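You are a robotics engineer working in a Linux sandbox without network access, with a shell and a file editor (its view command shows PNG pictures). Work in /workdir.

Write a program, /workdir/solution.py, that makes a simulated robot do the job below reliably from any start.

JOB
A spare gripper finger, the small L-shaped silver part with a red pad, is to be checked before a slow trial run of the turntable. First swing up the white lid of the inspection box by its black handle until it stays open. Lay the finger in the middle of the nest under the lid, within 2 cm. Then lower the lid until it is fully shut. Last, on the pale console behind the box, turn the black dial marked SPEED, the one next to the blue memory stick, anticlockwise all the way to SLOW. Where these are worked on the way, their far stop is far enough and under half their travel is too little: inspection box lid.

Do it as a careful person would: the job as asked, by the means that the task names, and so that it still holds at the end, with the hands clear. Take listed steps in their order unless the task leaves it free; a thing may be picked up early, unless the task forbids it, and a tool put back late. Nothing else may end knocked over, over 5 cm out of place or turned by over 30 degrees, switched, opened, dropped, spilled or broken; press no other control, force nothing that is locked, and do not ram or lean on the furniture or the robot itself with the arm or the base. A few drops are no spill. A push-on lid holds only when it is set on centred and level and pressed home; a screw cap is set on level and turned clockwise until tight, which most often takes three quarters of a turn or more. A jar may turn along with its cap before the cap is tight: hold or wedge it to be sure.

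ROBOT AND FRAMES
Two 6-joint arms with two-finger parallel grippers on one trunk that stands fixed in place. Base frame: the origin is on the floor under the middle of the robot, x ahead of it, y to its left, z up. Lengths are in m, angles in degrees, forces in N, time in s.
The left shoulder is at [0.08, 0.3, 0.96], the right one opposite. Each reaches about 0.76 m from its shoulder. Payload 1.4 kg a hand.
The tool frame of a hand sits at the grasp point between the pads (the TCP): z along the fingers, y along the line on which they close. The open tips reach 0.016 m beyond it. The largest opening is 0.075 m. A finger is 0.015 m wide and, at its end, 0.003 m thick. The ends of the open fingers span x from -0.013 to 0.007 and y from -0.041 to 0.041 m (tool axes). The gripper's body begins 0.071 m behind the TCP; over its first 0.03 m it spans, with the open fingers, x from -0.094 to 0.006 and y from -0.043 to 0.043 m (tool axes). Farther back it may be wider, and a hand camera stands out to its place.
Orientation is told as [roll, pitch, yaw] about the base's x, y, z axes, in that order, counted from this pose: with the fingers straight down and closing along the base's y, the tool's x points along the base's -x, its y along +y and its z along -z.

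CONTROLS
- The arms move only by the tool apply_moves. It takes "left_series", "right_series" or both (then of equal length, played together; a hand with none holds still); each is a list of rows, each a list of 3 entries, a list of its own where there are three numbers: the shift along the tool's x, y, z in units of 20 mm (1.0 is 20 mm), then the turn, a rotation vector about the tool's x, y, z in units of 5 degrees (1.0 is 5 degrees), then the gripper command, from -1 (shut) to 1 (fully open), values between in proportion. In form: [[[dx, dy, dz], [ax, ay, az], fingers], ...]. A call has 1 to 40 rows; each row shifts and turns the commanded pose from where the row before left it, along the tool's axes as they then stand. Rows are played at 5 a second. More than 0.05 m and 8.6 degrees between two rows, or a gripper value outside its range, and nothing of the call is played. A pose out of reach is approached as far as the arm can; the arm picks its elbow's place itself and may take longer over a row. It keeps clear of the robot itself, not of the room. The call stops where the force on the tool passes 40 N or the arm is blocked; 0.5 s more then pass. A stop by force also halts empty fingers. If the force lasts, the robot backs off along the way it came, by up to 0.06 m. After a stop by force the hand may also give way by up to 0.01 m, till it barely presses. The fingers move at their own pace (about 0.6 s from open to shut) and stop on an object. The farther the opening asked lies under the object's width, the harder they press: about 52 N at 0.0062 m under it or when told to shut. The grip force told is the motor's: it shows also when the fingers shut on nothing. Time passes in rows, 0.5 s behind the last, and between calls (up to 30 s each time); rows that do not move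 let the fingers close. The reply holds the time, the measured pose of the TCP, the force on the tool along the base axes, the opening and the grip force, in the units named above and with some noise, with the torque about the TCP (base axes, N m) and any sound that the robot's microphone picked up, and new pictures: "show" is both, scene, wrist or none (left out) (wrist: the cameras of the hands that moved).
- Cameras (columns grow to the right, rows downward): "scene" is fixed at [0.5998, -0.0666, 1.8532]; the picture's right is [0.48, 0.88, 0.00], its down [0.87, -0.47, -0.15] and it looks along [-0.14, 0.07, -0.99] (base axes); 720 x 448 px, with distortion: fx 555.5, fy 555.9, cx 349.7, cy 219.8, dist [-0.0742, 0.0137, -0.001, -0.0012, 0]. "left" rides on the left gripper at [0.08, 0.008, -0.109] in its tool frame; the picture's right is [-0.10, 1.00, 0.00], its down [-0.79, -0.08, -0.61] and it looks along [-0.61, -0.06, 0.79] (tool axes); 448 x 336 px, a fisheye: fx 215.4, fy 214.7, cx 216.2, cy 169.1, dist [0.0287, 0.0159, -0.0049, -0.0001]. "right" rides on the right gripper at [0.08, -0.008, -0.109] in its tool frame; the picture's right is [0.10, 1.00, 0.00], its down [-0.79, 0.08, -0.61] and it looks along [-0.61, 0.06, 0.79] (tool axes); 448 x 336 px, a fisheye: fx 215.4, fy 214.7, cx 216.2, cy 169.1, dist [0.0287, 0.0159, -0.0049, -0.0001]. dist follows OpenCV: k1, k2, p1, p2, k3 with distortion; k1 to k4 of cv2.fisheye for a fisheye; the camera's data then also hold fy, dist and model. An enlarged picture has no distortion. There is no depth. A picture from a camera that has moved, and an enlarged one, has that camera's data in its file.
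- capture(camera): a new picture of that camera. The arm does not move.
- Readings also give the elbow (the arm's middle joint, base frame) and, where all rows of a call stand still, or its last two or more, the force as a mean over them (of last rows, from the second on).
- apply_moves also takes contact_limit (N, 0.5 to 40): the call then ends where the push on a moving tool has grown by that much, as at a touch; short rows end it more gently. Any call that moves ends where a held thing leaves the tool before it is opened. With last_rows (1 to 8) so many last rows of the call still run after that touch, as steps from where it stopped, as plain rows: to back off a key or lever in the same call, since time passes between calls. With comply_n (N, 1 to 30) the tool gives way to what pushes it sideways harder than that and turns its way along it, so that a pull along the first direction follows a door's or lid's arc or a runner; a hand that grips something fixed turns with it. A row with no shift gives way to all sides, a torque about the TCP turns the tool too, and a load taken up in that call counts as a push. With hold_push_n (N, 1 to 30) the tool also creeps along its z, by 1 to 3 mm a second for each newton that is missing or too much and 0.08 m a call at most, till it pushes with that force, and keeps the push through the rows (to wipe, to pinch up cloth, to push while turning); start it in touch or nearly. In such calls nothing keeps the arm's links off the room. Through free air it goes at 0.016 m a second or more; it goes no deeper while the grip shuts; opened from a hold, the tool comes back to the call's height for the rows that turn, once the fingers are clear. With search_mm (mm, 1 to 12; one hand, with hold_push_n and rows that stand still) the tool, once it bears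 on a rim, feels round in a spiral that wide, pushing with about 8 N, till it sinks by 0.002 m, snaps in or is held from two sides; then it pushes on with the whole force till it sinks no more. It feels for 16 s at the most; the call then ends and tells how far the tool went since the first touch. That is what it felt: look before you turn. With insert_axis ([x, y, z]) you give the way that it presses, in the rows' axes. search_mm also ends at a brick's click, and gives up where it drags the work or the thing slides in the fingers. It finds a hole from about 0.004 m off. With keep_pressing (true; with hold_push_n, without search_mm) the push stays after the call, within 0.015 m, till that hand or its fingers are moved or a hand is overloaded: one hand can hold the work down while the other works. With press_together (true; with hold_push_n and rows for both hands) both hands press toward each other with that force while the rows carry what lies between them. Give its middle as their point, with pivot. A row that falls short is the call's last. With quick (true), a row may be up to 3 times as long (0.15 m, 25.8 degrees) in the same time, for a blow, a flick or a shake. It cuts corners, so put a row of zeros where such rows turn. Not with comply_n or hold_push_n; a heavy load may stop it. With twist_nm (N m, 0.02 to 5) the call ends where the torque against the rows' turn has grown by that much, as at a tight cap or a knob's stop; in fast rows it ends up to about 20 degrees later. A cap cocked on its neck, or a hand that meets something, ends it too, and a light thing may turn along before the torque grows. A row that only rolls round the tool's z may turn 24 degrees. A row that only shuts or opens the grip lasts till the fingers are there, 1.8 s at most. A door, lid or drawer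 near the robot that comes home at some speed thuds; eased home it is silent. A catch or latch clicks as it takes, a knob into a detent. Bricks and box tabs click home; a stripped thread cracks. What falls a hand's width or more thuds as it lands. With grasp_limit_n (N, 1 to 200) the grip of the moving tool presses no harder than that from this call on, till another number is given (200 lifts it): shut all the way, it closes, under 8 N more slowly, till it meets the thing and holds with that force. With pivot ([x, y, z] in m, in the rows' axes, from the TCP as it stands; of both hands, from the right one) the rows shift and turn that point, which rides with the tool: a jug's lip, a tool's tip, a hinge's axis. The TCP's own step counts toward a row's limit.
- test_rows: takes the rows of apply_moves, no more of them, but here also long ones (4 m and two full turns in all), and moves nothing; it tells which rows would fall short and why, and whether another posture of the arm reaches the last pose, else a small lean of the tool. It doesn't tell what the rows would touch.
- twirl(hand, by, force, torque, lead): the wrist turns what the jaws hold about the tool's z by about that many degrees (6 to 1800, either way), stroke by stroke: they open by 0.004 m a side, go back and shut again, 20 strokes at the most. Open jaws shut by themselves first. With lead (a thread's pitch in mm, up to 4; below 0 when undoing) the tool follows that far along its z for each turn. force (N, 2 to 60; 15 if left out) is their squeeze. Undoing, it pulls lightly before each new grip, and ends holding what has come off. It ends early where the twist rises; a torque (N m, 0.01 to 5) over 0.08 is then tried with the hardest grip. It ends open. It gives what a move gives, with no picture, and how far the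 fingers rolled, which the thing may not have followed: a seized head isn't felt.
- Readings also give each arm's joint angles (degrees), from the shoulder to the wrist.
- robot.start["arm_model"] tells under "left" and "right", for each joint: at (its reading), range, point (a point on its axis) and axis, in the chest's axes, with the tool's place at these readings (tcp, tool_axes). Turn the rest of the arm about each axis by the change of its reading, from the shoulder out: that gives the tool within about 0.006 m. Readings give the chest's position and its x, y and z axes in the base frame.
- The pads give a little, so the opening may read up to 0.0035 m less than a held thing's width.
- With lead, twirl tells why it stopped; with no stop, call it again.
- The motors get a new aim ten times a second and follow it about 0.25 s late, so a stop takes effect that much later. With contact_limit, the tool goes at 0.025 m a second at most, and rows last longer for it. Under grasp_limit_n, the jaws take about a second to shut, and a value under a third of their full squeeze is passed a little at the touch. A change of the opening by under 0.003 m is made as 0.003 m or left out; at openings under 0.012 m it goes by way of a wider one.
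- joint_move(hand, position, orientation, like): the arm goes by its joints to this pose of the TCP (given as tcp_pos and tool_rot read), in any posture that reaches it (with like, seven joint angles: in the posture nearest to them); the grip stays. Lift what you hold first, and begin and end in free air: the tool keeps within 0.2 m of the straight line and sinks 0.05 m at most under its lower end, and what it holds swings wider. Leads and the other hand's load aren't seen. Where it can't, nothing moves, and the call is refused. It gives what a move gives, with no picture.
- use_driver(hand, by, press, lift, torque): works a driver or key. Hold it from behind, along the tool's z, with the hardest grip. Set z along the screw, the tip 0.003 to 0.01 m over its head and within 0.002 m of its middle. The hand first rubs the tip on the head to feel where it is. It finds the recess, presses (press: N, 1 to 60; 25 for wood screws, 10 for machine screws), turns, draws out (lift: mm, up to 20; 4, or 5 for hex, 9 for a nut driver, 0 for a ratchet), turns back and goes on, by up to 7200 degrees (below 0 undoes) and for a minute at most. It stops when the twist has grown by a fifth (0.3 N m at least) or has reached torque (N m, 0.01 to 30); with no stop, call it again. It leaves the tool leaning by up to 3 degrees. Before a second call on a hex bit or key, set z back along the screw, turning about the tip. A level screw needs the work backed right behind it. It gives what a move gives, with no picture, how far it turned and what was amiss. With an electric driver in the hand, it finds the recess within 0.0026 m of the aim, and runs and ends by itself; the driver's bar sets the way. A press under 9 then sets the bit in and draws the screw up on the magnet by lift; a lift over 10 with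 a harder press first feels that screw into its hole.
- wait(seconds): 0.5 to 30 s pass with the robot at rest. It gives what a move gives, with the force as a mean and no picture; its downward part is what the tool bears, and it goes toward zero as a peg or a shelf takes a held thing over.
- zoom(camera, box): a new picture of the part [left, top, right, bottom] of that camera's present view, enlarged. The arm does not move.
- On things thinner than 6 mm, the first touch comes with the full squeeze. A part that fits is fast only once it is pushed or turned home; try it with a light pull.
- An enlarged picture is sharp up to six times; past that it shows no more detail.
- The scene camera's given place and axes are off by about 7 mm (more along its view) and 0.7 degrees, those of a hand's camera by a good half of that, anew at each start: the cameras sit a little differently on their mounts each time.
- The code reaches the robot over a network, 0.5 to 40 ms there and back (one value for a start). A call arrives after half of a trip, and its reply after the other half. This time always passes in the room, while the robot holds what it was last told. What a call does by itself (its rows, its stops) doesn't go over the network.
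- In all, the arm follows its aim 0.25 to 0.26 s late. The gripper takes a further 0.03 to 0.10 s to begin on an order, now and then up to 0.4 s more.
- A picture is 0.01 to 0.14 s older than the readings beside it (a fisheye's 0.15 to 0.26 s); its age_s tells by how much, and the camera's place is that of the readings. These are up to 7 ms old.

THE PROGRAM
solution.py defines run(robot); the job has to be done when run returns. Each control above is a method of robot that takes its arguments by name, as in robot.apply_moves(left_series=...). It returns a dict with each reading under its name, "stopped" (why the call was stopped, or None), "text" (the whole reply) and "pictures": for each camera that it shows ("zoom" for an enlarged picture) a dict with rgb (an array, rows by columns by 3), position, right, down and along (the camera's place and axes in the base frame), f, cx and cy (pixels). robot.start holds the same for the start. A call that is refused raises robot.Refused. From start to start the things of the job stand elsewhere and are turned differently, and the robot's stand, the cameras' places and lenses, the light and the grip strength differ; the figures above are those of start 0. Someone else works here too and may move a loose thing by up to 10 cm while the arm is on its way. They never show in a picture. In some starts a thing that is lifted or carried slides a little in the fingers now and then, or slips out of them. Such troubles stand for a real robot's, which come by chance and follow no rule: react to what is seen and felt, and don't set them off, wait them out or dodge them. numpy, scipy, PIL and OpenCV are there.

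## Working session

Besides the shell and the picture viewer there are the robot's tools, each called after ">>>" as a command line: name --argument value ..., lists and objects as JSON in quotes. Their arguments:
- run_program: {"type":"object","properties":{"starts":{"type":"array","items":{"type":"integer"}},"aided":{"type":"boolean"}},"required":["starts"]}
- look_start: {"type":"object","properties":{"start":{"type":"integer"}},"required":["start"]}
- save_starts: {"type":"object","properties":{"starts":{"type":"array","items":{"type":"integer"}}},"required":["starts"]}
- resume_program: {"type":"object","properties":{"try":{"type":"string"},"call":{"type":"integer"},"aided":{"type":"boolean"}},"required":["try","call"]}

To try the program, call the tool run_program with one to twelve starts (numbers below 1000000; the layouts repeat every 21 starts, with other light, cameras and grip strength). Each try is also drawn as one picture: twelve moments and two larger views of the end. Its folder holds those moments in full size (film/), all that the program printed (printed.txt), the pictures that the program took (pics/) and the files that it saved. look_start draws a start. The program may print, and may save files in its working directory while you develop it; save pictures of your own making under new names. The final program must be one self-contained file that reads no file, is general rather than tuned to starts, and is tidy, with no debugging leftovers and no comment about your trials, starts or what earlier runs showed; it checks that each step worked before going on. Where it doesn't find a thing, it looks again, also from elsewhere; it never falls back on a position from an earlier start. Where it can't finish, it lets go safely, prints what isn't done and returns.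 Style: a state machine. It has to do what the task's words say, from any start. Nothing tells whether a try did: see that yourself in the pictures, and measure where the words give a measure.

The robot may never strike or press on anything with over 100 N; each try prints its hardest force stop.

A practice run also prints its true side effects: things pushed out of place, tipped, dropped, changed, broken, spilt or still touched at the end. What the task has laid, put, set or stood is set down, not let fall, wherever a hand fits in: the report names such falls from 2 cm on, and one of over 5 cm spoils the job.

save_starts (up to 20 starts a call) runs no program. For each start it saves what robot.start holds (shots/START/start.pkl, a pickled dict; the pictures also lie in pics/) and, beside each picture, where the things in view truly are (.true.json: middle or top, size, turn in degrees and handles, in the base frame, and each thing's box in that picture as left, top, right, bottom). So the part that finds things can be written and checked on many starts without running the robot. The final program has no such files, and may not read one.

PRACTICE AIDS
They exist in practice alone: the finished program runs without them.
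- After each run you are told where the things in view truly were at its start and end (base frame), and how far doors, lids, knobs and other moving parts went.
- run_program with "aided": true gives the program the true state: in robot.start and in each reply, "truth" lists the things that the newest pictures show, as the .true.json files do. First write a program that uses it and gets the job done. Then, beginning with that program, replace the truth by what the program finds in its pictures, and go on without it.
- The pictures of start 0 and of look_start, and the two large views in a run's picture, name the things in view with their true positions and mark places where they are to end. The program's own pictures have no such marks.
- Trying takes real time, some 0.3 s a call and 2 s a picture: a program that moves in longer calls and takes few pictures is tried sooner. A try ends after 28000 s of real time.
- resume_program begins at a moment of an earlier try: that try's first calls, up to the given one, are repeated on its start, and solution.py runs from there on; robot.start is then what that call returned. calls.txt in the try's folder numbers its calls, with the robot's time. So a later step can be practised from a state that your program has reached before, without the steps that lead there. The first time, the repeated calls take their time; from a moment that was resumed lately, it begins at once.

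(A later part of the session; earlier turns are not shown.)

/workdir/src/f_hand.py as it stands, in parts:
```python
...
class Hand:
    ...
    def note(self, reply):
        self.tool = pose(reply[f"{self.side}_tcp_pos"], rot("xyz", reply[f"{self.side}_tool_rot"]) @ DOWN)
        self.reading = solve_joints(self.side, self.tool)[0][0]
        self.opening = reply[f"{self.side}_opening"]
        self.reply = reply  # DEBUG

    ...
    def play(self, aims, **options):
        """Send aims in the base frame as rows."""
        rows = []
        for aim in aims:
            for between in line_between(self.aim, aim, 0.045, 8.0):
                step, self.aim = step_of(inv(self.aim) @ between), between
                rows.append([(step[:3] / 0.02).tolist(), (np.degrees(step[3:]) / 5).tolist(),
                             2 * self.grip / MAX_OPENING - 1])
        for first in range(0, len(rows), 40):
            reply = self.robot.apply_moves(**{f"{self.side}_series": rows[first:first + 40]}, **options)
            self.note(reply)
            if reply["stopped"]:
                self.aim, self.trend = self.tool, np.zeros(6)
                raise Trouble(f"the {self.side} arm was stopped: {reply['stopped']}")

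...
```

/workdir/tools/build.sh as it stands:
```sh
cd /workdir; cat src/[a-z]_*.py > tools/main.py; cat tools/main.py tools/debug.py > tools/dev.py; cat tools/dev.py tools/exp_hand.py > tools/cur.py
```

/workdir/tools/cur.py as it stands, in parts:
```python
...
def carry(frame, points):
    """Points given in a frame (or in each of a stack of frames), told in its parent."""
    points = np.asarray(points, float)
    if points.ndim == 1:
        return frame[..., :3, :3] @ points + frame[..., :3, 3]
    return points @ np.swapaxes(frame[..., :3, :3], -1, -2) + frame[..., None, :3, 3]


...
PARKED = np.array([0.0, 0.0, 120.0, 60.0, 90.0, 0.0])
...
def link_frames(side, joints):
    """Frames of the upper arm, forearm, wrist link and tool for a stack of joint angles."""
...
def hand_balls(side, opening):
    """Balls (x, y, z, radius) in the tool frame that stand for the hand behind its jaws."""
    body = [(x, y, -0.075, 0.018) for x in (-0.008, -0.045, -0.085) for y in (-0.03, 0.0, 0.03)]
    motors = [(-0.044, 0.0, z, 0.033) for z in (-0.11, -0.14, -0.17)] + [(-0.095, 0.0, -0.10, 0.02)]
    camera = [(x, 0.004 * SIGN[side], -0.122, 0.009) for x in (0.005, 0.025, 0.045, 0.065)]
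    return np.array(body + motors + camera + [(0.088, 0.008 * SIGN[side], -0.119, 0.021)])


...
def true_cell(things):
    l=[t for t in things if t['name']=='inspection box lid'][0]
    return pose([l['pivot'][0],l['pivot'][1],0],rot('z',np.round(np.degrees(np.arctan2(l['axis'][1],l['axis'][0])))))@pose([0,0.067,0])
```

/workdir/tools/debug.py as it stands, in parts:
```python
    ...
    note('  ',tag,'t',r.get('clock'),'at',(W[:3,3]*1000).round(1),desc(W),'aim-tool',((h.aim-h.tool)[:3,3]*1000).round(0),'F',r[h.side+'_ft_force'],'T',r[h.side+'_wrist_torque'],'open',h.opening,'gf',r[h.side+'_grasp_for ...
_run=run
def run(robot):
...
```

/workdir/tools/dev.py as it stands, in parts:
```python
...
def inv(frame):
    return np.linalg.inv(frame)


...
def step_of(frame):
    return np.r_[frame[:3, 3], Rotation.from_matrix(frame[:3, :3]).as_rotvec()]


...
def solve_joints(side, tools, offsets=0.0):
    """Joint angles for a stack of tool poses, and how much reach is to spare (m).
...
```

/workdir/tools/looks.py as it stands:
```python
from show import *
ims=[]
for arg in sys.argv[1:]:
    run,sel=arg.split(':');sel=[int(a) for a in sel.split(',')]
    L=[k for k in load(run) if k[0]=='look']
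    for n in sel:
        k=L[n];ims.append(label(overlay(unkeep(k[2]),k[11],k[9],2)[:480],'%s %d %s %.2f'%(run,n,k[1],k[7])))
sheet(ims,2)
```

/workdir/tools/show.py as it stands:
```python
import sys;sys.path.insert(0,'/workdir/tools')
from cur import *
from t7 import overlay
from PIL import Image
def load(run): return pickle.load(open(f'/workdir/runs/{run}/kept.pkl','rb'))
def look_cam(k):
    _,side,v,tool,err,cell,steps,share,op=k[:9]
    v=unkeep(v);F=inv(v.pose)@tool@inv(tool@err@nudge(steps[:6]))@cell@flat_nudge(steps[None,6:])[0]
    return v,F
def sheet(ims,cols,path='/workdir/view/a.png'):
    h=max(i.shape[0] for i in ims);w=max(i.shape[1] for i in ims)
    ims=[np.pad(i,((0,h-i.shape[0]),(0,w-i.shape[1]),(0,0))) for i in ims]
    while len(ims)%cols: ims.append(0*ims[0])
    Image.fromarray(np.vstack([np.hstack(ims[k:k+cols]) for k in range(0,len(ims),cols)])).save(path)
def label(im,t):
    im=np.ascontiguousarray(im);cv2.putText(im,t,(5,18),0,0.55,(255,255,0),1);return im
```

```bash
cd /workdir && cut -c1-200 runs/016_start224/log.txt | head -48; echo; grep -A12 TURN_DIAL runs/016_start226/log.txt | cut -c1-200; for s in 206 210 224 226 213 215; do echo == $s; grep -o "share \[.*\]\|thud\|lid [0-9.]* share.*\|dial [-0-9.]* share.*\|close share [0-9.]*\|tile.*share [0-9.]*" runs/016_start$s/log.txt | sed 's/share //' | tr '\n' ' '; echo; done
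```

```text
SURVEY 0.0 0.0
  scene share 0.56
OPEN_LID 0.0 0.0
   look right moved [-15.3  -5.8  -0.4] dq [0.1 0.3 0.8 1.1 1.3 0.7] share [0.35, 0.35] mount 0.75
   lid 1.8 share 0.34
  plan right 1.9742821532550403 [  0.01  65.   -20.   -75.  ]
   look right moved [-1.8  0.3  0.8] dq [0.1 0.2 0.7 1.3 1.3 1. ] share [0.37] mount 0.75
TROUBLE something is in the right hand's way
OPEN_LID 7.8 38.0
   look right moved [-2.9 -4.5 -6.1] dq [ 0.2  0.9 -0.   2.8  1.1  0.4] share [0.39] mount 0.77
   lid 1.1 share 0.35
  plan right 2.064433219527308 [  0.  65. -20. -75.]
   look right moved [1.3 1.1 1.5] dq [ 0.2  0.8 -0.2  3.   1.   0.7] share [0.33] mount 0.77
   at handle t 53.7 at [  0.   39.4 920. ] hd 0 pitch 58 aim-tool [-1.  1. -8.] F [-5.7, -7.2, 0.0] T [0.08, -0.01, 0.0] open 0.0378 gf 0.2 []
   handle t 56.4 at [  0.1  37.9 919.7] hd -0 pitch 58 aim-tool [-1.  2. -7.] F [-1.2, -1.6, 1.5] T [-0.14, 0.16, -0.07] open 0.0099 gf 22.9 []
   swung 80.5 t 61.9 at [  -1.  -132.6  955.7] hd 2 pitch 17 aim-tool [  1.  -9. -17.] F [0.7, 1.8, 3.1] T [0.04, 0.32, 0.09] open 0.0099 gf 23.2 []
   swung 84.6 t 64.2 at [  -1.  -140.9  951. ] hd 2 pitch 15 aim-tool [  1.  -9. -18.] F [0.0, 1.7, 3.4] T [0.03, 0.32, 0.05] open 0.0099 gf 22.9 []
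   swung 92.7 t 70.8 at [  -1.5 -156.2  939.4] hd 4 pitch 11 aim-tool [  1.  -7. -18.] F [-3.2, -1.6, 5.0] T [-0.08, 0.44, -0.12] open 0.0099 gf 23.6 []
   let go t 72.6 at [  -1.1 -157.2  940.7] hd 4 pitch 10 aim-tool [ 0. -1. -1.] F [0.5, -0.6, -0.5] T [-0.01, -0.02, -0.02] open 0.0381 gf 0.0 []
   back t 74.5 at [ -22.1 -203.9  957.1] hd 1 pitch 15 aim-tool [-1. -1.  4.] F [3.0, 2.5, -1.6] T [0.07, -0.01, 0.03] open 0.0381 gf 0.2 []
   look right moved [-0.3 -0.1 -0.3] dq [ 0.2  0.8 -0.2  3.1  1.   0.7] share [0.38] mount 0.77
   lid 92.5 share 0.43
FIND_FINGER 7.8 85.4
   tile [0.06 0.2  0.8 ] share 0.50 [144.6 175.6 808.2] yaw 0 up 1
TAKE_FINGER 7.8 94.5
   look left moved [-15.9   0.8  -7.6] dq [ 0.  -0.1  0.5  2.  -1.9  3.5] share [0.37, 0.36] mount 0.61
  plan left 1.9859791934503188 (0.03, 0.052, 'hd 0 pitch 43', 'hd -80 pitch 43')
   look left moved [-1.9  6.1  0.6] dq [-0.5  0.1  0.1  1.5 -2.4  2.8] share [0.4] mount 0.61
   close share 0.44 [143.9 176.8 809.4] yaw 0 up 1
   at finger t 122.4 at [114.7 176.  819.5] hd 0 pitch 43 aim-tool [ 1. -3.  7.] F [7.5, -0.2, -1.7] T [0.04, 0.04, 0.03] open 0.052 gf 0.0 []
   gripped t 125.3 at [115.3 175.2 821.3] hd 0 pitch 43 aim-tool [ 1. -2.  5.] F [1.0, -0.2, 0.0] T [-0.01, -0.05, -0.02] open 0.0293 gf 26.3 []
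LAY_FINGER 125.3 94.5
   lifted t 126.9 at [113.4 174.7 844.4] hd 0 pitch 43 aim-tool [ 2. -3. 10.] F [5.1, -0.4, -3.4] T [0.0, -0.02, 0.02] open 0.0293 gf 26.3 []
   carried t 131.2 at [ -5.6  27.9 865.3] hd -80 pitch 43 aim-tool [-1. -2. -5.] F [-7.7, 2.0, -0.4] T [0.06, -0.03, 0.02] open 0.0293 gf 25.6 []
   look left moved [ 1.5  2.9 -0.1] dq [-0.5  0.4 -0.5  2.  -2.1  3.2] share [0.42] mount 0.61
   down t 137.3 at [ -6.3  23.4 843.7] hd -81 pitch 44 aim-tool [ -2.   3. -11.] F [-0.5, -0.5, 1.5] T [0.12, 0.08, 0.07] open 0.0291 gf 25.8 []
FIND_FINGER 140.1 94.5
   tile [0.  0.  0.8] share 0.47 [ -5.1  -8.  831.4] yaw -78 up 1
SHUT_LID 144.5 94.5
   look right moved [ 0.  -0.2  0.7] dq [ 0.2  0.7 -0.2  3.1  1.1  0.6] share [0.37] mount 0.77
   lid 92.5 share 0.45
  plan right 2.005330569165827 [  0.  65. -20. -75.]
   look right moved [ 3.2  2.  -0.2] dq [ 0.3  1.1 -1.1  3.7  1.2  0.8] share [0.29] mount 0.77
   at handle t 175.6 at [   0.6 -152.4  938.2] hd -1 pitch 15 aim-tool [-1.  1. -9.] F [0.8, -1.1, 2.3] T [-0.06, 0.03, 0.04] open 0.039 gf 0.0 []
   handle t 179.0 at [   0.5 -152.2  937.6] hd -1 pitch 14 aim-tool [-1.  0. -8.] F [-1.2, -1.4, 1.8] T [0.02, 0.12, 0.08] open 0.0099 gf 17.2 []
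   swung 8.8 t 184.6 at [ -1.1  23.9 935.1] hd -0 pitch 56 aim-tool [ 0.  3. -9.] F [-5.6, -6.2, 0.4] T [0.0, 0.0, -0.06] open 0.0099 gf 16.9 []
   swung 4.3 t 186.9 at [ -1.3  31.3 927.7] hd -0 pitch 57 aim-tool [ 0.  3. -9.] F [-4.4, -6.1, 0.5] T [-0.04, 0.08, -0.05] open 0.0099 gf 17.0 []
   swung -2.0 t 193.4 at [ -1.8  40.8 916.5] hd -1 pitch 59 aim-tool [  0.   4. -11.] F [-7.3, -8.6, -0.1] T [0.23, -0.04, 0.07] open 0.0099 gf 16.5 []

TURN_DIAL 174.4 7.0
   look right moved [ 6.6 -2.4 -5.1] dq [-0.3  0.2  0.3  1.1 -0.6 -1.1] share [0.45, 0.45] mount 0.43
   dial 51.3 share 0.33
  plan right 5.390550908256051 [41.32896559 25.         35.         20.          5.        ]
   look right moved [ 0.2 -0.4 -0.7] dq [-0.3  0.3  0.1  1.  -0.4 -1. ] share [0.49] mount 0.43
   at dial t 215.0 at [ -11.9 -318.9  890.7] hd -81 pitch 26 aim-tool [-1.  2. -6.] F [-12.8, -4.0, -2.3] T [-0.01, -0.11, -0.06] open 0.0276 gf 0.1 []
   gripped t 216.8 at [  -7.9 -318.5  889.2] hd -82 pitch 25 aim-tool [-5.  2. -5.] F [11.8, 4.3, 3.0] T [-0.01, 0.24, -0.11] open 0.0139 gf 17.0 []
   turned t 221.3 at [ -11.3 -319.6  890.6] hd -36 pitch 36 aim-tool [-1.  3.  4.] F [8.5, 2.3, 2.1] T [0.11, 0.3, -0.6] open 0.0103 gf 31.6 ['heard: click']
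   look right moved [-0.3  0.5 -0.6] dq [-0.3  0.4  0.1  1.1 -0.5 -1.1] share [0.46] mount 0.43
   dial -0.4 share 0.35
CLEAR 184.0 231.4
== 206
[0.49, 0.49] lid 0.2 0.40 [0.36] [0.44] lid 95.0 0.52 tile [0.06 0.2  0.8 ] 0.48 [0.5] close 0.42 [0.5] tile [0.  0.  0.8] 0.45 [0.46] lid 95.0 0.53 [0.36] [0.47] lid 0.4 0.32 [0.38] dial 50.7 0.36 [0.38] [0.36] dial -1.3 0.35 
== 210
[0.49, 0.49] lid 0.1 0.44 [0.47] [0.5] lid 92.9 0.50 tile [0.06 0.2  0.8 ] 0.52 [0.41, 0.41] [0.4] close 0.43 [0.36] tile [0.  0.  0.8] 0.45 [0.51] lid 92.9 0.46 [0.48] [0.47] lid 0.0 0.49 [0.48] dial 47.4 0.35 [0.53] [0.49] dial -0.4 0.45 
== 224
[0.35, 0.35] lid 1.8 0.34 [0.37] [0.39] lid 1.1 0.35 [0.33] [0.38] lid 92.5 0.43 tile [0.06 0.2  0.8 ] 0.50 [0.37, 0.36] [0.4] close 0.44 [0.42] tile [0.  0.  0.8] 0.47 [0.37] lid 92.5 0.45 [0.29] [0.38] lid 0.4 0.30 [0.36] dial 49.1 0.30 [0.37] [0.37] dial -1.2 0.35 
== 226
[0.44, 0.44] lid 0.6 0.50 [0.36] [0.56] lid 95.0 0.52 tile [0.06 0.2  0.8 ] 0.47 [0.39] close 0.42 [0.37] tile [0.  0.  0.8] 0.44 [0.54] lid 95.0 0.56 [0.31] [0.41] lid 0.0 0.57 [0.45, 0.45] dial 51.3 0.33 [0.49] [0.46] dial -0.4 0.35 
== 213
[0.42, 0.42] lid 0.3 0.32 [0.44] [0.41] lid 94.8 0.42 tile [0.06 0.2  0.8 ] 0.38 [0.36, 0.36] [0.35] close 0.36 [0.23] tile [0.  0.  0.8] 0.39 [0.39] lid 94.8 0.46 [0.35] thud [0.38] lid 0.0 0.44 [0.4] dial 45.4 0.29 [0.42] [0.4] dial -0.8 0.49 
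== 215
[0.4, 0.4] lid 0.1 0.31 [0.46] [0.43] lid 95.0 0.48 tile [0.06 0.2  0.8 ] 0.44 [0.4, 0.41] [0.28] close 0.39 [0.27] tile [0.  0.  0.8] 0.46 [0.41] lid 95.0 0.47 [0.37] [0.42] lid 0.0 0.37 [0.39] dial 50.9 0.34 [0.39] [0.39] dial -1.3 0.35 
```

```bash
cd /workdir/tools; OMP_NUM_THREADS=1 python3 looks.py 016_start224:0,1,2,3 016_start215:0,4
```

```text
(no output)
```

View /workdir/view/a.png

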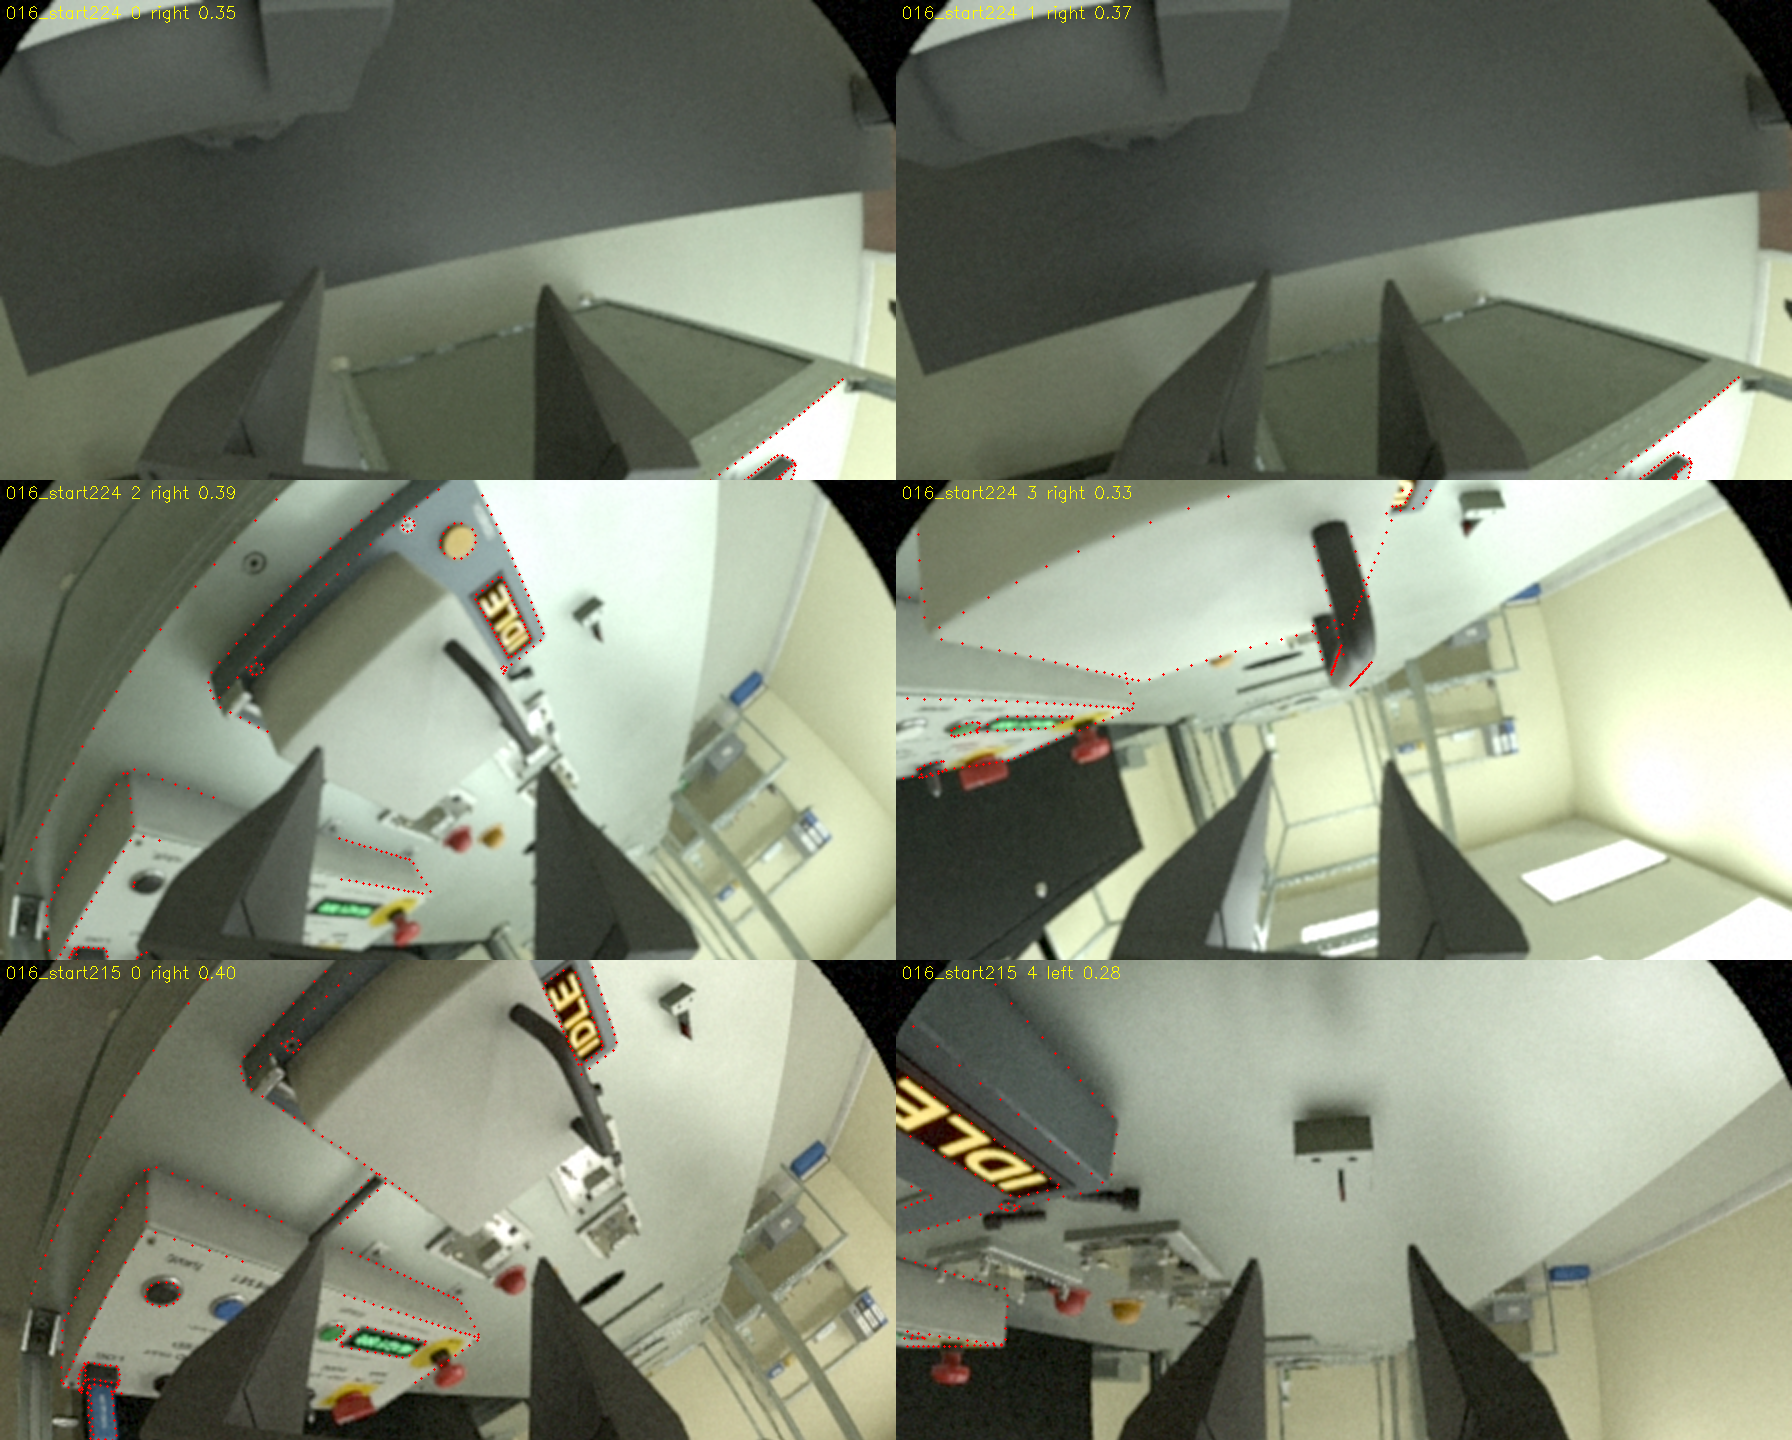

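```bash
cd /workdir; head -24 runs/016_start224/calls.txt | cut -c1-260; cd tools; cat > /tmp/q.py <<'EOF'
import sys;sys.path.insert(0,'/workdir/tools')
from show import *
L=[k for k in load('016_start224') if k[0]=='look']
for k in L[:4]: print(k[3][:3,3].round(3),k[4].round(1))
EOF
python3 /tmp/q.py; ls ../runs/016_start224/film
```

```text
1 7.8 s apply_moves
2 10.9 s apply_moves
3 11.9 s wait
4 11.9 s capture
5 17.6 s apply_moves
6 18.6 s wait
7 18.6 s capture
8 28.2 s apply_moves
9 29.9 s apply_moves
10 36.7 s apply_moves
11 38.0 s apply_moves
12 42.8 s apply_moves
13 43.9 s wait
14 43.9 s capture
15 48.9 s apply_moves
16 49.9 s wait
17 49.9 s capture
18 52.4 s apply_moves
19 53.7 s apply_moves
20 56.4 s apply_moves
21 61.9 s apply_moves
22 64.2 s apply_moves
23 70.8 s apply_moves
24 71.5 s apply_moves
[ 0.167 -0.251  0.916] [ -5.   -5.3 134.2  71.8  70.3   3.5]
[ 0.167 -0.251  0.917] [ -5.   -5.5 135.   72.9  71.6   4.2]
[0.497 0.121 0.991] [ 43.2  47.9  44.6  52.  102.6  82. ]
[0.567 0.144 0.978] [ 47.   52.9  54.7  12.1 124.3  39.8]
00_0s.png
01_18s.png
02_43s.png
03_56s.png
04_71s.png
05_103s.png
06_123s.png
07_157s.png
08_179s.png
09_213s.png
10_262s.png
11_277s.png
```

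View /workdir/runs/016_start224/film.png

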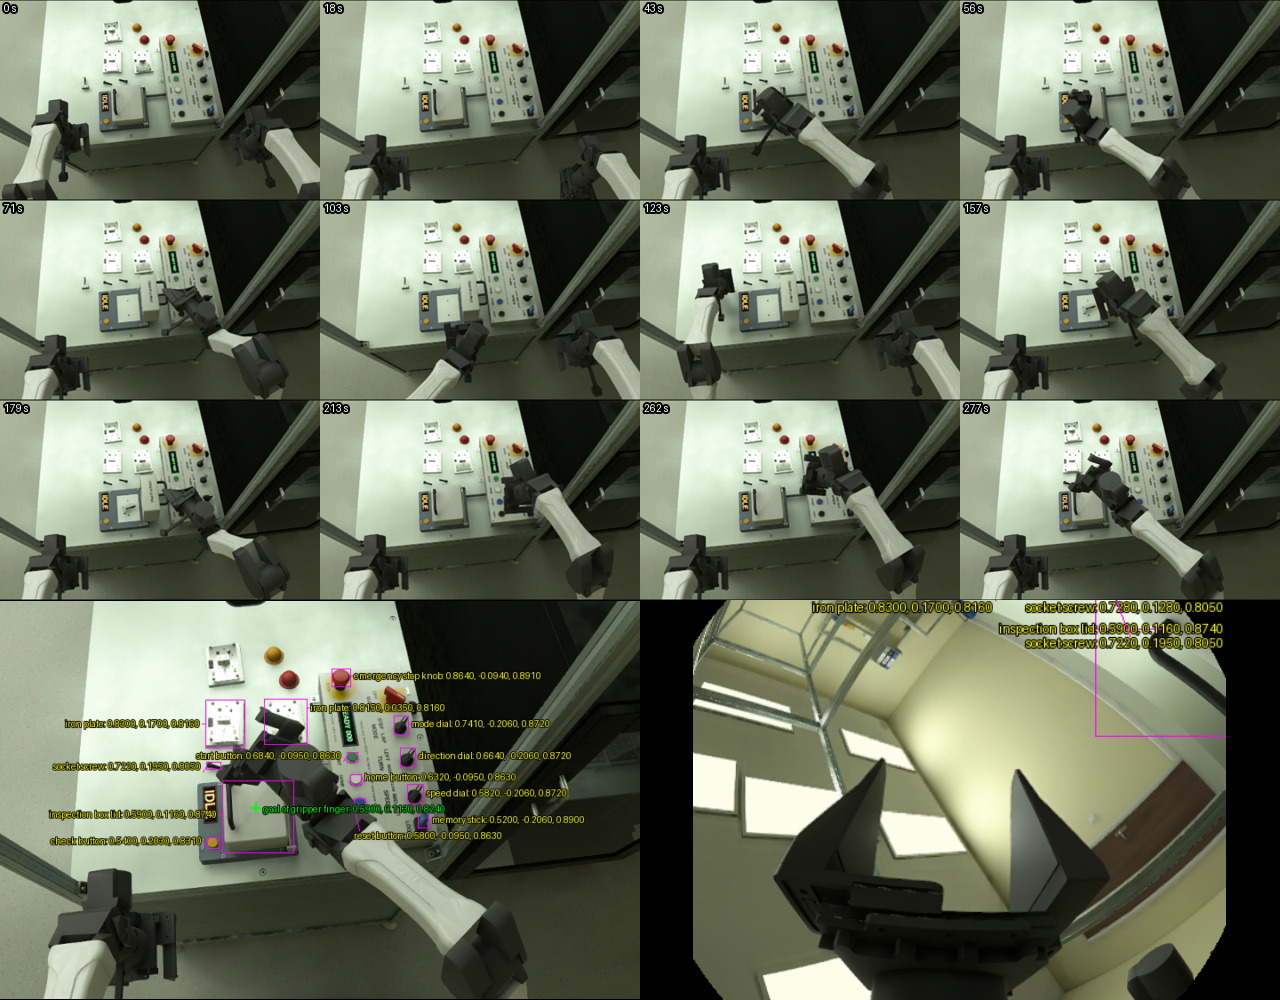

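```bash
cd /workdir && python3 - <<'EOF'
p='src/f_hand.py';s=open(p).read()
s=s.replace('''        for first in range(0, len(rows), 40):
            reply = self.robot.apply_moves(**{f"{self.side}_series": rows[first:first + 40]}, **options)
            self.note(reply)
''','''        for first in range(0, len(rows), 40):
            reply = self.robot.apply_moves(**{f"{self.side}_series": rows[first:first + 40]}, **options)
            self.note(reply)
            odd(self, reply, aims, first + 40 >= len(rows))  # DEBUG
''')
open(p,'w').write(s)
p='tools/debug.py';s=open(p).read()
s=s.replace("_run=run","""def odd(h,r,aims,last):
    d=step_of(inv(h.aim)@h.tool);far=last and (np.linalg.norm(d[:3])>0.025 or np.linalg.norm(d[3:])>0.12)
    extra=[l for l in r['text'].split('\\n') if not l.startswith(('clock','left_','right_','chest','heard'))]
    if far or any(l not in SEEN for l in extra):
        SEEN.update(extra);note('ODD' if far else 'TEXT',h.side,r['clock'],extra,(d[:3]*1000).round(),np.degrees(d[3:]).round(),h.reading.round())
    if far: note(solve_joints(h.side,np.array(aims))[0].round())
SEEN=set()
_run=run""")
open(p,'w').write(s)
EOF
sh tools/build.sh; cp tools/dev.py solution.py; python3 -c "import solution"
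```

```text
(no output)
```

>>> run_program --starts '[224]'

```text
start 224: the program ran to its end; ended at 137 s after 47 calls; force stops 0; side effects: none; picture: runs/017_start224/film.png
truly, at the start (base frame, m): inspection box lid middle [0.59, 0.116, 0.874], turned to -0.0 degrees (shut 0.0, open 95.0); gripper finger middle [0.735, 0.292, 0.808], turned -90.0 degrees; speed dial middle [0.582, -0.206, 0.872], turned to 50.0 degrees (shut 0.0, open 100.0); check button middle [0.54, 0.203, 0.831], slid to -0.0 (shut 0.0, open 0.003); memory stick middle [0.52, -0.206, 0.89], turned -180.0 degrees; save button middle [0.528, -0.095, 0.863], slid to -0.0 (shut 0.0, open 0.003); reset button middle [0.58, -0.095, 0.863], slid to -0.0 (shut 0.0, open 0.003); socket screw middle [0.722, 0.195, 0.805], turned 68.0 degrees; direction dial middle [0.664, -0.206, 0.872], turned to 0.0 degrees (shut 0.0, open 90.0); socket screw middle [0.728, 0.128, 0.805], turned -112.0 degrees; home button middle [0.632, -0.095, 0.863], slid to -0.0 (shut 0.0, open 0.003); start button middle [0.684, -0.095, 0.863], slid to -0.0 (shut 0.0, open 0.003); mode dial middle [0.741, -0.206, 0.872], turned to 0.0 degrees (shut 0.0, open 90.0)
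truly, at the end (base frame, m): inspection box lid middle [0.59, 0.008, 0.902], turned to 93.5 degrees (shut 0.0, open 95.0); gripper finger middle [0.825, 0.287, 0.808], turned -87.0 degrees; inspection box nest top [0.59, 0.113, 0.824], turned -180.0 degrees; speed dial middle [0.582, -0.206, 0.872], turned to 50.0 degrees (shut 0.0, open 100.0); memory stick middle [0.52, -0.206, 0.89], turned -180.0 degrees; check button middle [0.54, 0.203, 0.831], slid to -0.0 (shut 0.0, open 0.003); save button middle [0.528, -0.095, 0.863], slid to -0.0 (shut 0.0, open 0.003); reset button middle [0.58, -0.095, 0.863], slid to -0.0 (shut 0.0, open 0.003); direction dial middle [0.664, -0.206, 0.872], turned to 0.0 degrees (shut 0.0, open 90.0); home button middle [0.632, -0.095, 0.863], slid to -0.0 (shut 0.0, open 0.003); start button middle [0.684, -0.095, 0.863], slid to -0.0 (shut 0.0, open 0.003)
truly, parts that move: inspection box lid turns from 0 (shut) to 95 (open) degrees: -0 at the start, -0 to 93.5 on the way, 93.5 at the end; speed dial turns from 0 (shut) to 100 (open) degrees: 50 at the start, 50 to 50 on the way, 50 at the end; check button slides from 0 (shut) to 3 (open) mm: -0 at the start, -0 to -0 on the way, -0 at the end; save button slides from 0 (shut) to 3 (open) mm: -0 at the start, -0 to -0 on the way, -0 at the end; reset button slides from 0 (shut) to 3 (open) mm: -0 at the start, -0 to -0 on the way, -0 at the end; direction dial turns from 0 (shut) to 90 (open) degrees: 0 at the start, 0 to 0 on the way, 0 at the end; home button slides from 0 (shut) to 3 (open) mm: -0 at the start, -0 to -0 on the way, -0 at the end; start button slides from 0 (shut) to 3 (open) mm: -0 at the start, -0 to -0 on the way, -0 at the end
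Could not swing the lid open: something is in the right hand's way
Could not pick up the finger: the finger is no longer where it was
Could not pick up the finger: it is out of reach
Could not pick up the finger: it is out of reach
Could not pick up the finger: it is out of reach
Could not pick up the finger: it is out of reach
```

```bash
cd /workdir && cut -c1-330 runs/017_start224/log.txt | head -120
```

```text
SURVEY 0.0 0.0
  scene share 0.56
OPEN_LID 0.0 0.0
TEXT left 6.9 ["left joints allow a turn about the tool's z of: [120.0, -120.0]"] [-1. -1.  0.] [ 0.  0. -0.] [  0.  -0. 120.  60.  90.   0.]
ODD right 9.9 ["right hand out of reach, approached as far as the arm can: row 5 (row 5: the arm would meet the robot's body; short by 0.029 m and 7.0 degrees)", "right joints allow a turn about the tool's z of: [60.0, 0.0]"] [ -35. -438. -191.] [ 12.  51. -23.] [ -5.  -6. 134.  72.  70.   3.]
[[ -1.   4. 122.  58.  85.   1.]
 [ -3.   1. 126.  62.  80.   2.]
 [ -4.  -2. 130.  67.  75.   3.]
 [ -5.  -5. 134.  71.  70.   4.]
 [ -6.  -8. 138.  75.  66.   4.]
 [ -8. -11. 142.  80.  61.   5.]
 [ -9. -14. 146.  84.  56.   6.]
 [ -5. -10. 142.  80.  58.  11.]
 [ -2.  -8. 138.  77.  60.  16.]
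 [  1.  -5. 135.  74.  62.  20.]
 [  4.  -3. 131.  70.  64.  25.]
 [  7.  -0. 128.  67.  66.  30.]
 [ 10.   2. 124.  64.  68.  34.]
 [ 13.   5. 120.  60.  70.  39.]
 [ 16.   7. 117.  57.  72.  44.]
 [ 19.  10. 113.  53.  74.  48.]
 [ 23.  12. 110.  50.  76.  53.]
 [ 26.  14. 106.  47.  78.  58.]
 [ 29.  17. 103.  43.  80.  63.]
 [ 32.  19.  99.  40.  82.  67.]
 [ 35.  22.  96.  37.  83.  72.]
 [ 38.  24.  92.  33.  85.  77.]
 [ 41.  27.  89.  30.  87.  81.]
 [ 44.  29.  85.  27.  89.  86.]
 [ 47.  32.  81.  23.  91.  91.]
 [ 50.  34.  78.  20.  93.  95.]
 [ 54.  37.  74.  17.  95. 100.]
 [ 57.  39.  71.  13.  97. 105.]
 [ 54.  40.  68.  19.  98. 102.]
 [ 53.  41.  65.  24.  99.  99.]
 [ 51.  42.  62.  29. 100.  96.]
 [ 49.  43.  59.  34. 101.  94.]
 [ 48.  45.  56.  39. 102.  91.]
 [ 46.  46.  54.  43. 104.  88.]
 [ 44.  47.  51.  48. 105.  86.]
 [ 42.  48.  48.  53. 106.  83.]
 [ 42.  48.  48.  53. 106.  83.]]
   look right moved [-13.5  -7.2  -0.5] dq [0.1 0.3 0.8 1.1 1.3 0.5] share [0.35, 0.35] mount 0.77
   lid 1.7 share 0.35
  plan right 1.9495705743037504 [  0.01  65.   -20.   -75.  ]
ODD right 15.0 ["right hand out of reach, approached as far as the arm can: row 1 (row 1: the arm would meet the robot's body; short by 0.019 m and 4.0 degrees)", "right joints allow a turn about the tool's z of: [80.0, 0.0]"] [  91. -375. -416.] [11. 82. 14.] [ -5.  -6. 134.  72.  70.   3.]
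[[ -3.  -9. 138.  69.  69.  10.]
 [ -0. -11. 142.  67.  68.  16.]
 [  2. -14. 146.  64.  67.  22.]
 [  4. -16. 149.  62.  66.  28.]
 [  7. -19. 153.  59.  65.  34.]
 [  9. -21. 156.  57.  64.  40.]
 [ 12. -18. 152.  52.  68.  41.]
 [ 15. -16. 148.  47.  72.  42.]
 [ 18. -13. 144.  42.  76.  43.]
 [ 21. -11. 140.  38.  80.  44.]
 [ 24.  -9. 136.  33.  84.  45.]
 [ 27.  -7. 132.  28.  88.  46.]
 [ 30.  -5. 127.  23.  92.  47.]
 [ 33.  -3. 123.  18.  96.  48.]
 [ 35.  -1. 119.  13. 100.  49.]
 [ 38.   1. 115.   8. 103.  50.]
 [ 41.   3. 111.   4. 107.  51.]
 [ 44.   5. 107.  -1. 111.  52.]
 [ 47.   7. 103.  -6. 115.  53.]
 [ 47.  10. 100.  -4. 116.  52.]
 [ 47.  13.  96.  -3. 116.  51.]
 [ 46.  16.  93.  -2. 117.  50.]
 [ 46.  19.  90.  -1. 117.  49.]
 [ 46.  22.  86.  -0. 118.  48.]
 [ 46.  26.  83.   1. 118.  47.]
 [ 46.  29.  79.   2. 119.  46.]
 [ 46.  32.  76.   3. 119.  45.]
 [ 46.  35.  73.   4. 120.  44.]
 [ 46.  38.  69.   5. 120.  43.]
 [ 46.  41.  66.   6. 121.  42.]
 [ 46.  44.  62.   8. 121.  41.]
 [ 46.  47.  59.   9. 122.  40.]
 [ 46.  51.  56.  10. 122.  40.]
 [ 46.  54.  52.  11. 123.  39.]
 [ 46.  54.  52.  11. 123.  39.]]
   look right moved [-0.9  0.2  0.7] dq [0.1 0.3 0.7 1.3 1.3 0.9] share [0.38] mount 0.77
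TEXT right 25.6 ["right joints allow a turn about the tool's z of: [70.0, -170.0]"] [ 10. -35. -38.] [1. 7. 2.] [ 39.  24.  96.  20. 100.  48.]
ODD right 34.0 ["right joints allow a turn about the tool's z of: [80.0, -20.0]"] [-21. -19. -11.] [ 6. -1. -4.] [ 46.  63.  40.  17. 127.  36.]
[[ 42.  33.  86.  15. 107.  47.]
 [ 42.  34.  85.  14. 107.  47.]
 [ 42.  35.  84.  14. 108.  47.]
 [ 42.  36.  83.  14. 109.  47.]
 [ 43.  37.  82.  13. 109.  46.]
 [ 43.  37.  81.  13. 110.  46.]
 [ 43.  38.  80.  12. 110.  46.]
 [ 43.  39.  78.  12. 111.  46.]
 [ 43.  40.  77.  12. 112.  45.]
 [ 44.  41.  76.  11. 112.  45.]
 [ 44.  42.  75.  11. 113.  45.]
 [ 44.  43.  74.  11. 113.  45.]
 [ 44.  44.  72.  11. 114.  44.]
 [ 44.  45.  71.  10. 114.  44.]
 [ 44.  46.  70.  10. 115.  44.]
 [ 45.  47.  68.  10. 115.  44.]
 [ 45.  48.  67.  10. 116.  43.]
 [ 45.  49.  66.   9. 116.  43.]
 [ 45.  50.  64.   9. 117.  43.]
 [ 45.  51.  62.   9. 117.  42.]
 [ 45.  52.  61.   9. 118.  42.]
 [ 45.  54.  59.   9. 118.  41.]
 [ 46.  55.  57.   9. 119.  41.]
 [ 46.  56.  55.   9. 119.  41.]
 [ 46.  58.  53.   9. 120.  40.]
 [ 46.  59.  51.   9. 120.  40.]
 [ 46.  60.  49.   9. 121.  39.]
 [ 46.  62.  47.  10. 121.  39.]
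 [ 46.  64.  44.  10. 122.  39.]
 [ 46.  65.  41.  10. 122.  38.]
 [ 46.  65.  41.  10. 122.  38.]]
TROUBLE something is in the right hand's way
ODD right 35.3 ["right joints allow a turn about the tool's z of: [70.0, -60.0]"] [18. -6. 20.] [-1.  0.  3.] [ 46.  58.  49.  12. 126.  38.]
[[ 46.  60.  42.  18. 127.  37.]
 [ 47.  59.  43.  18. 128.  37.]
 [ 47.  57.  44.  19. 128.  37.]
```

```bash
cd /workdir && tail -22 runs/017_start224/log.txt | cut -c1-220; cat runs/017_start224/calls.txt | tail -14; cat > /tmp/q.py <<'EOF'
import sys;sys.path.insert(0,'/workdir/tools')
from show import *
import json
for q in ([-5,-6,134,72,70,3],[-6,-8,138,75,66,4],[-3,-9,138,69,69,10],PARKED):
    F=link_frames('right',np.array(q,float));B=hand_balls('right',.075);P=carry(F[3][0],B[:,:3]);k=(P[:,0]-B[:,3]).argmin();print(q,P[k].round(3),B[k])
for s in range(21):
    T=json.load(open(f'/workdir/shots/{s}/pics/000_scene.true.json'))['things'];C=true_cell(T)
    f=[t for t in T if t['name']=='gripper finger'][0]
    print(s,f['centre'],carry(inv(C),f['centre']).round(3),'%.3f'%np.hypot(f['centre'][0]-0.06,f['centre'][1]-.3))
EOF
python3 /tmp/q.py
```

```text
TROUBLE the finger is no longer where it was
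FIND_FINGER 116.6 90.8
TEXT left 121.5 ["left joints allow a turn about the tool's z of: [120.0, -130.0]"] [-2.  1. -1.] [-0. -0. -0.] [ -0.  -1. 120.  59.  92.  -4.]
   tile [0.14 0.18 0.8 ] share 0.56 [234.5 170.6 808.3] yaw 3 up 1
TAKE_FINGER 121.5 90.8
  plan left inf None
TROUBLE it is out of reach
FIND_FINGER 121.5 90.8
   tile [0.24 0.18 0.8 ] share 0.48 [234.6 170.7 808.1] yaw 3 up 1
TAKE_FINGER 121.5 90.8
  plan left inf None
TROUBLE it is out of reach
FIND_FINGER 121.5 90.8
   tile [0.24 0.18 0.8 ] share 0.50 [234.6 170.7 808. ] yaw 3 up 1
TAKE_FINGER 121.5 90.8
  plan left inf None
TROUBLE it is out of reach
FIND_FINGER 121.5 90.8
   tile [0.24 0.18 0.8 ] share 0.50 [234.6 170.7 808. ] yaw 3 up 1
TAKE_FINGER 121.5 90.8
  plan left inf None
TROUBLE it is out of reach
34 90.8 s zoom
35 101.6 s apply_moves
36 102.6 s wait
37 102.6 s capture
38 112.7 s apply_moves
39 113.7 s wait
40 113.7 s capture
41 114.7 s zoom
42 116.6 s apply_moves
43 121.5 s apply_moves
44 121.5 s zoom
45 126.6 s zoom
46 132.6 s zoom
47 136.9 s zoom
[-5, -6, 134, 72, 70, 3] [ 0.119 -0.29   1.053] [ 0.088 -0.008 -0.119  0.021]
[-6, -8, 138, 75, 66, 4] [ 0.102 -0.284  1.06 ] [ 0.088 -0.008 -0.119  0.021]
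[-3, -9, 138, 69, 69, 10] [ 0.109 -0.271  1.047] [ 0.088 -0.008 -0.119  0.021]
[  0.   0. 120.  60.  90.   0.] [ 0.19  -0.308  1.032] [ 0.088 -0.008 -0.119  0.021]
0 [0.698, 0.267, 0.808] [0.108 0.251 0.808] 0.639
1 [0.611, 0.195, 0.808] [0.021 0.179 0.808] 0.561
2 [0.721, 0.332, 0.808] [0.081 0.216 0.808] 0.662
3 [0.591, 0.228, 0.808] [0.001 0.162 0.808] 0.536
4 [0.592, 0.317, 0.808] [0.002 0.251 0.808] 0.532
5 [0.716, 0.263, 0.808] [0.126 0.197 0.808] 0.657
6 [0.664, 0.235, 0.808] [0.074 0.219 0.808] 0.607
7 [0.64, 0.256, 0.808] [0.    0.19  0.808] 0.582
8 [0.745, 0.294, 0.808] [0.155 0.228 0.808] 0.685
9 [0.727, 0.263, 0.808] [0.137 0.197 0.808] 0.668
10 [0.648, 0.247, 0.808] [0.058 0.181 0.808] 0.590
11 [0.638, 0.263, 0.808] [0.048 0.197 0.808] 0.579
12 [0.653, 0.235, 0.808] [0.063 0.219 0.808] 0.597
13 [0.626, 0.303, 0.808] [0.036 0.237 0.808] 0.566
14 [0.735, 0.292, 0.808] [0.145 0.176 0.808] 0.675
15 [0.608, 0.204, 0.808] [0.018 0.188 0.808] 0.556
16 [0.642, 0.271, 0.808] [0.002 0.155 0.808] 0.583
17 [0.354, 0.723, 0.808] [0.122 0.145 0.808] 0.515
18 [0.737, 0.24, 0.808] [0.147 0.174 0.808] 0.680
19 [0.686, 0.327, 0.808] [0.046 0.211 0.808] 0.627
20 [0.744, 0.193, 0.808] [0.154 0.177 0.808] 0.692
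```

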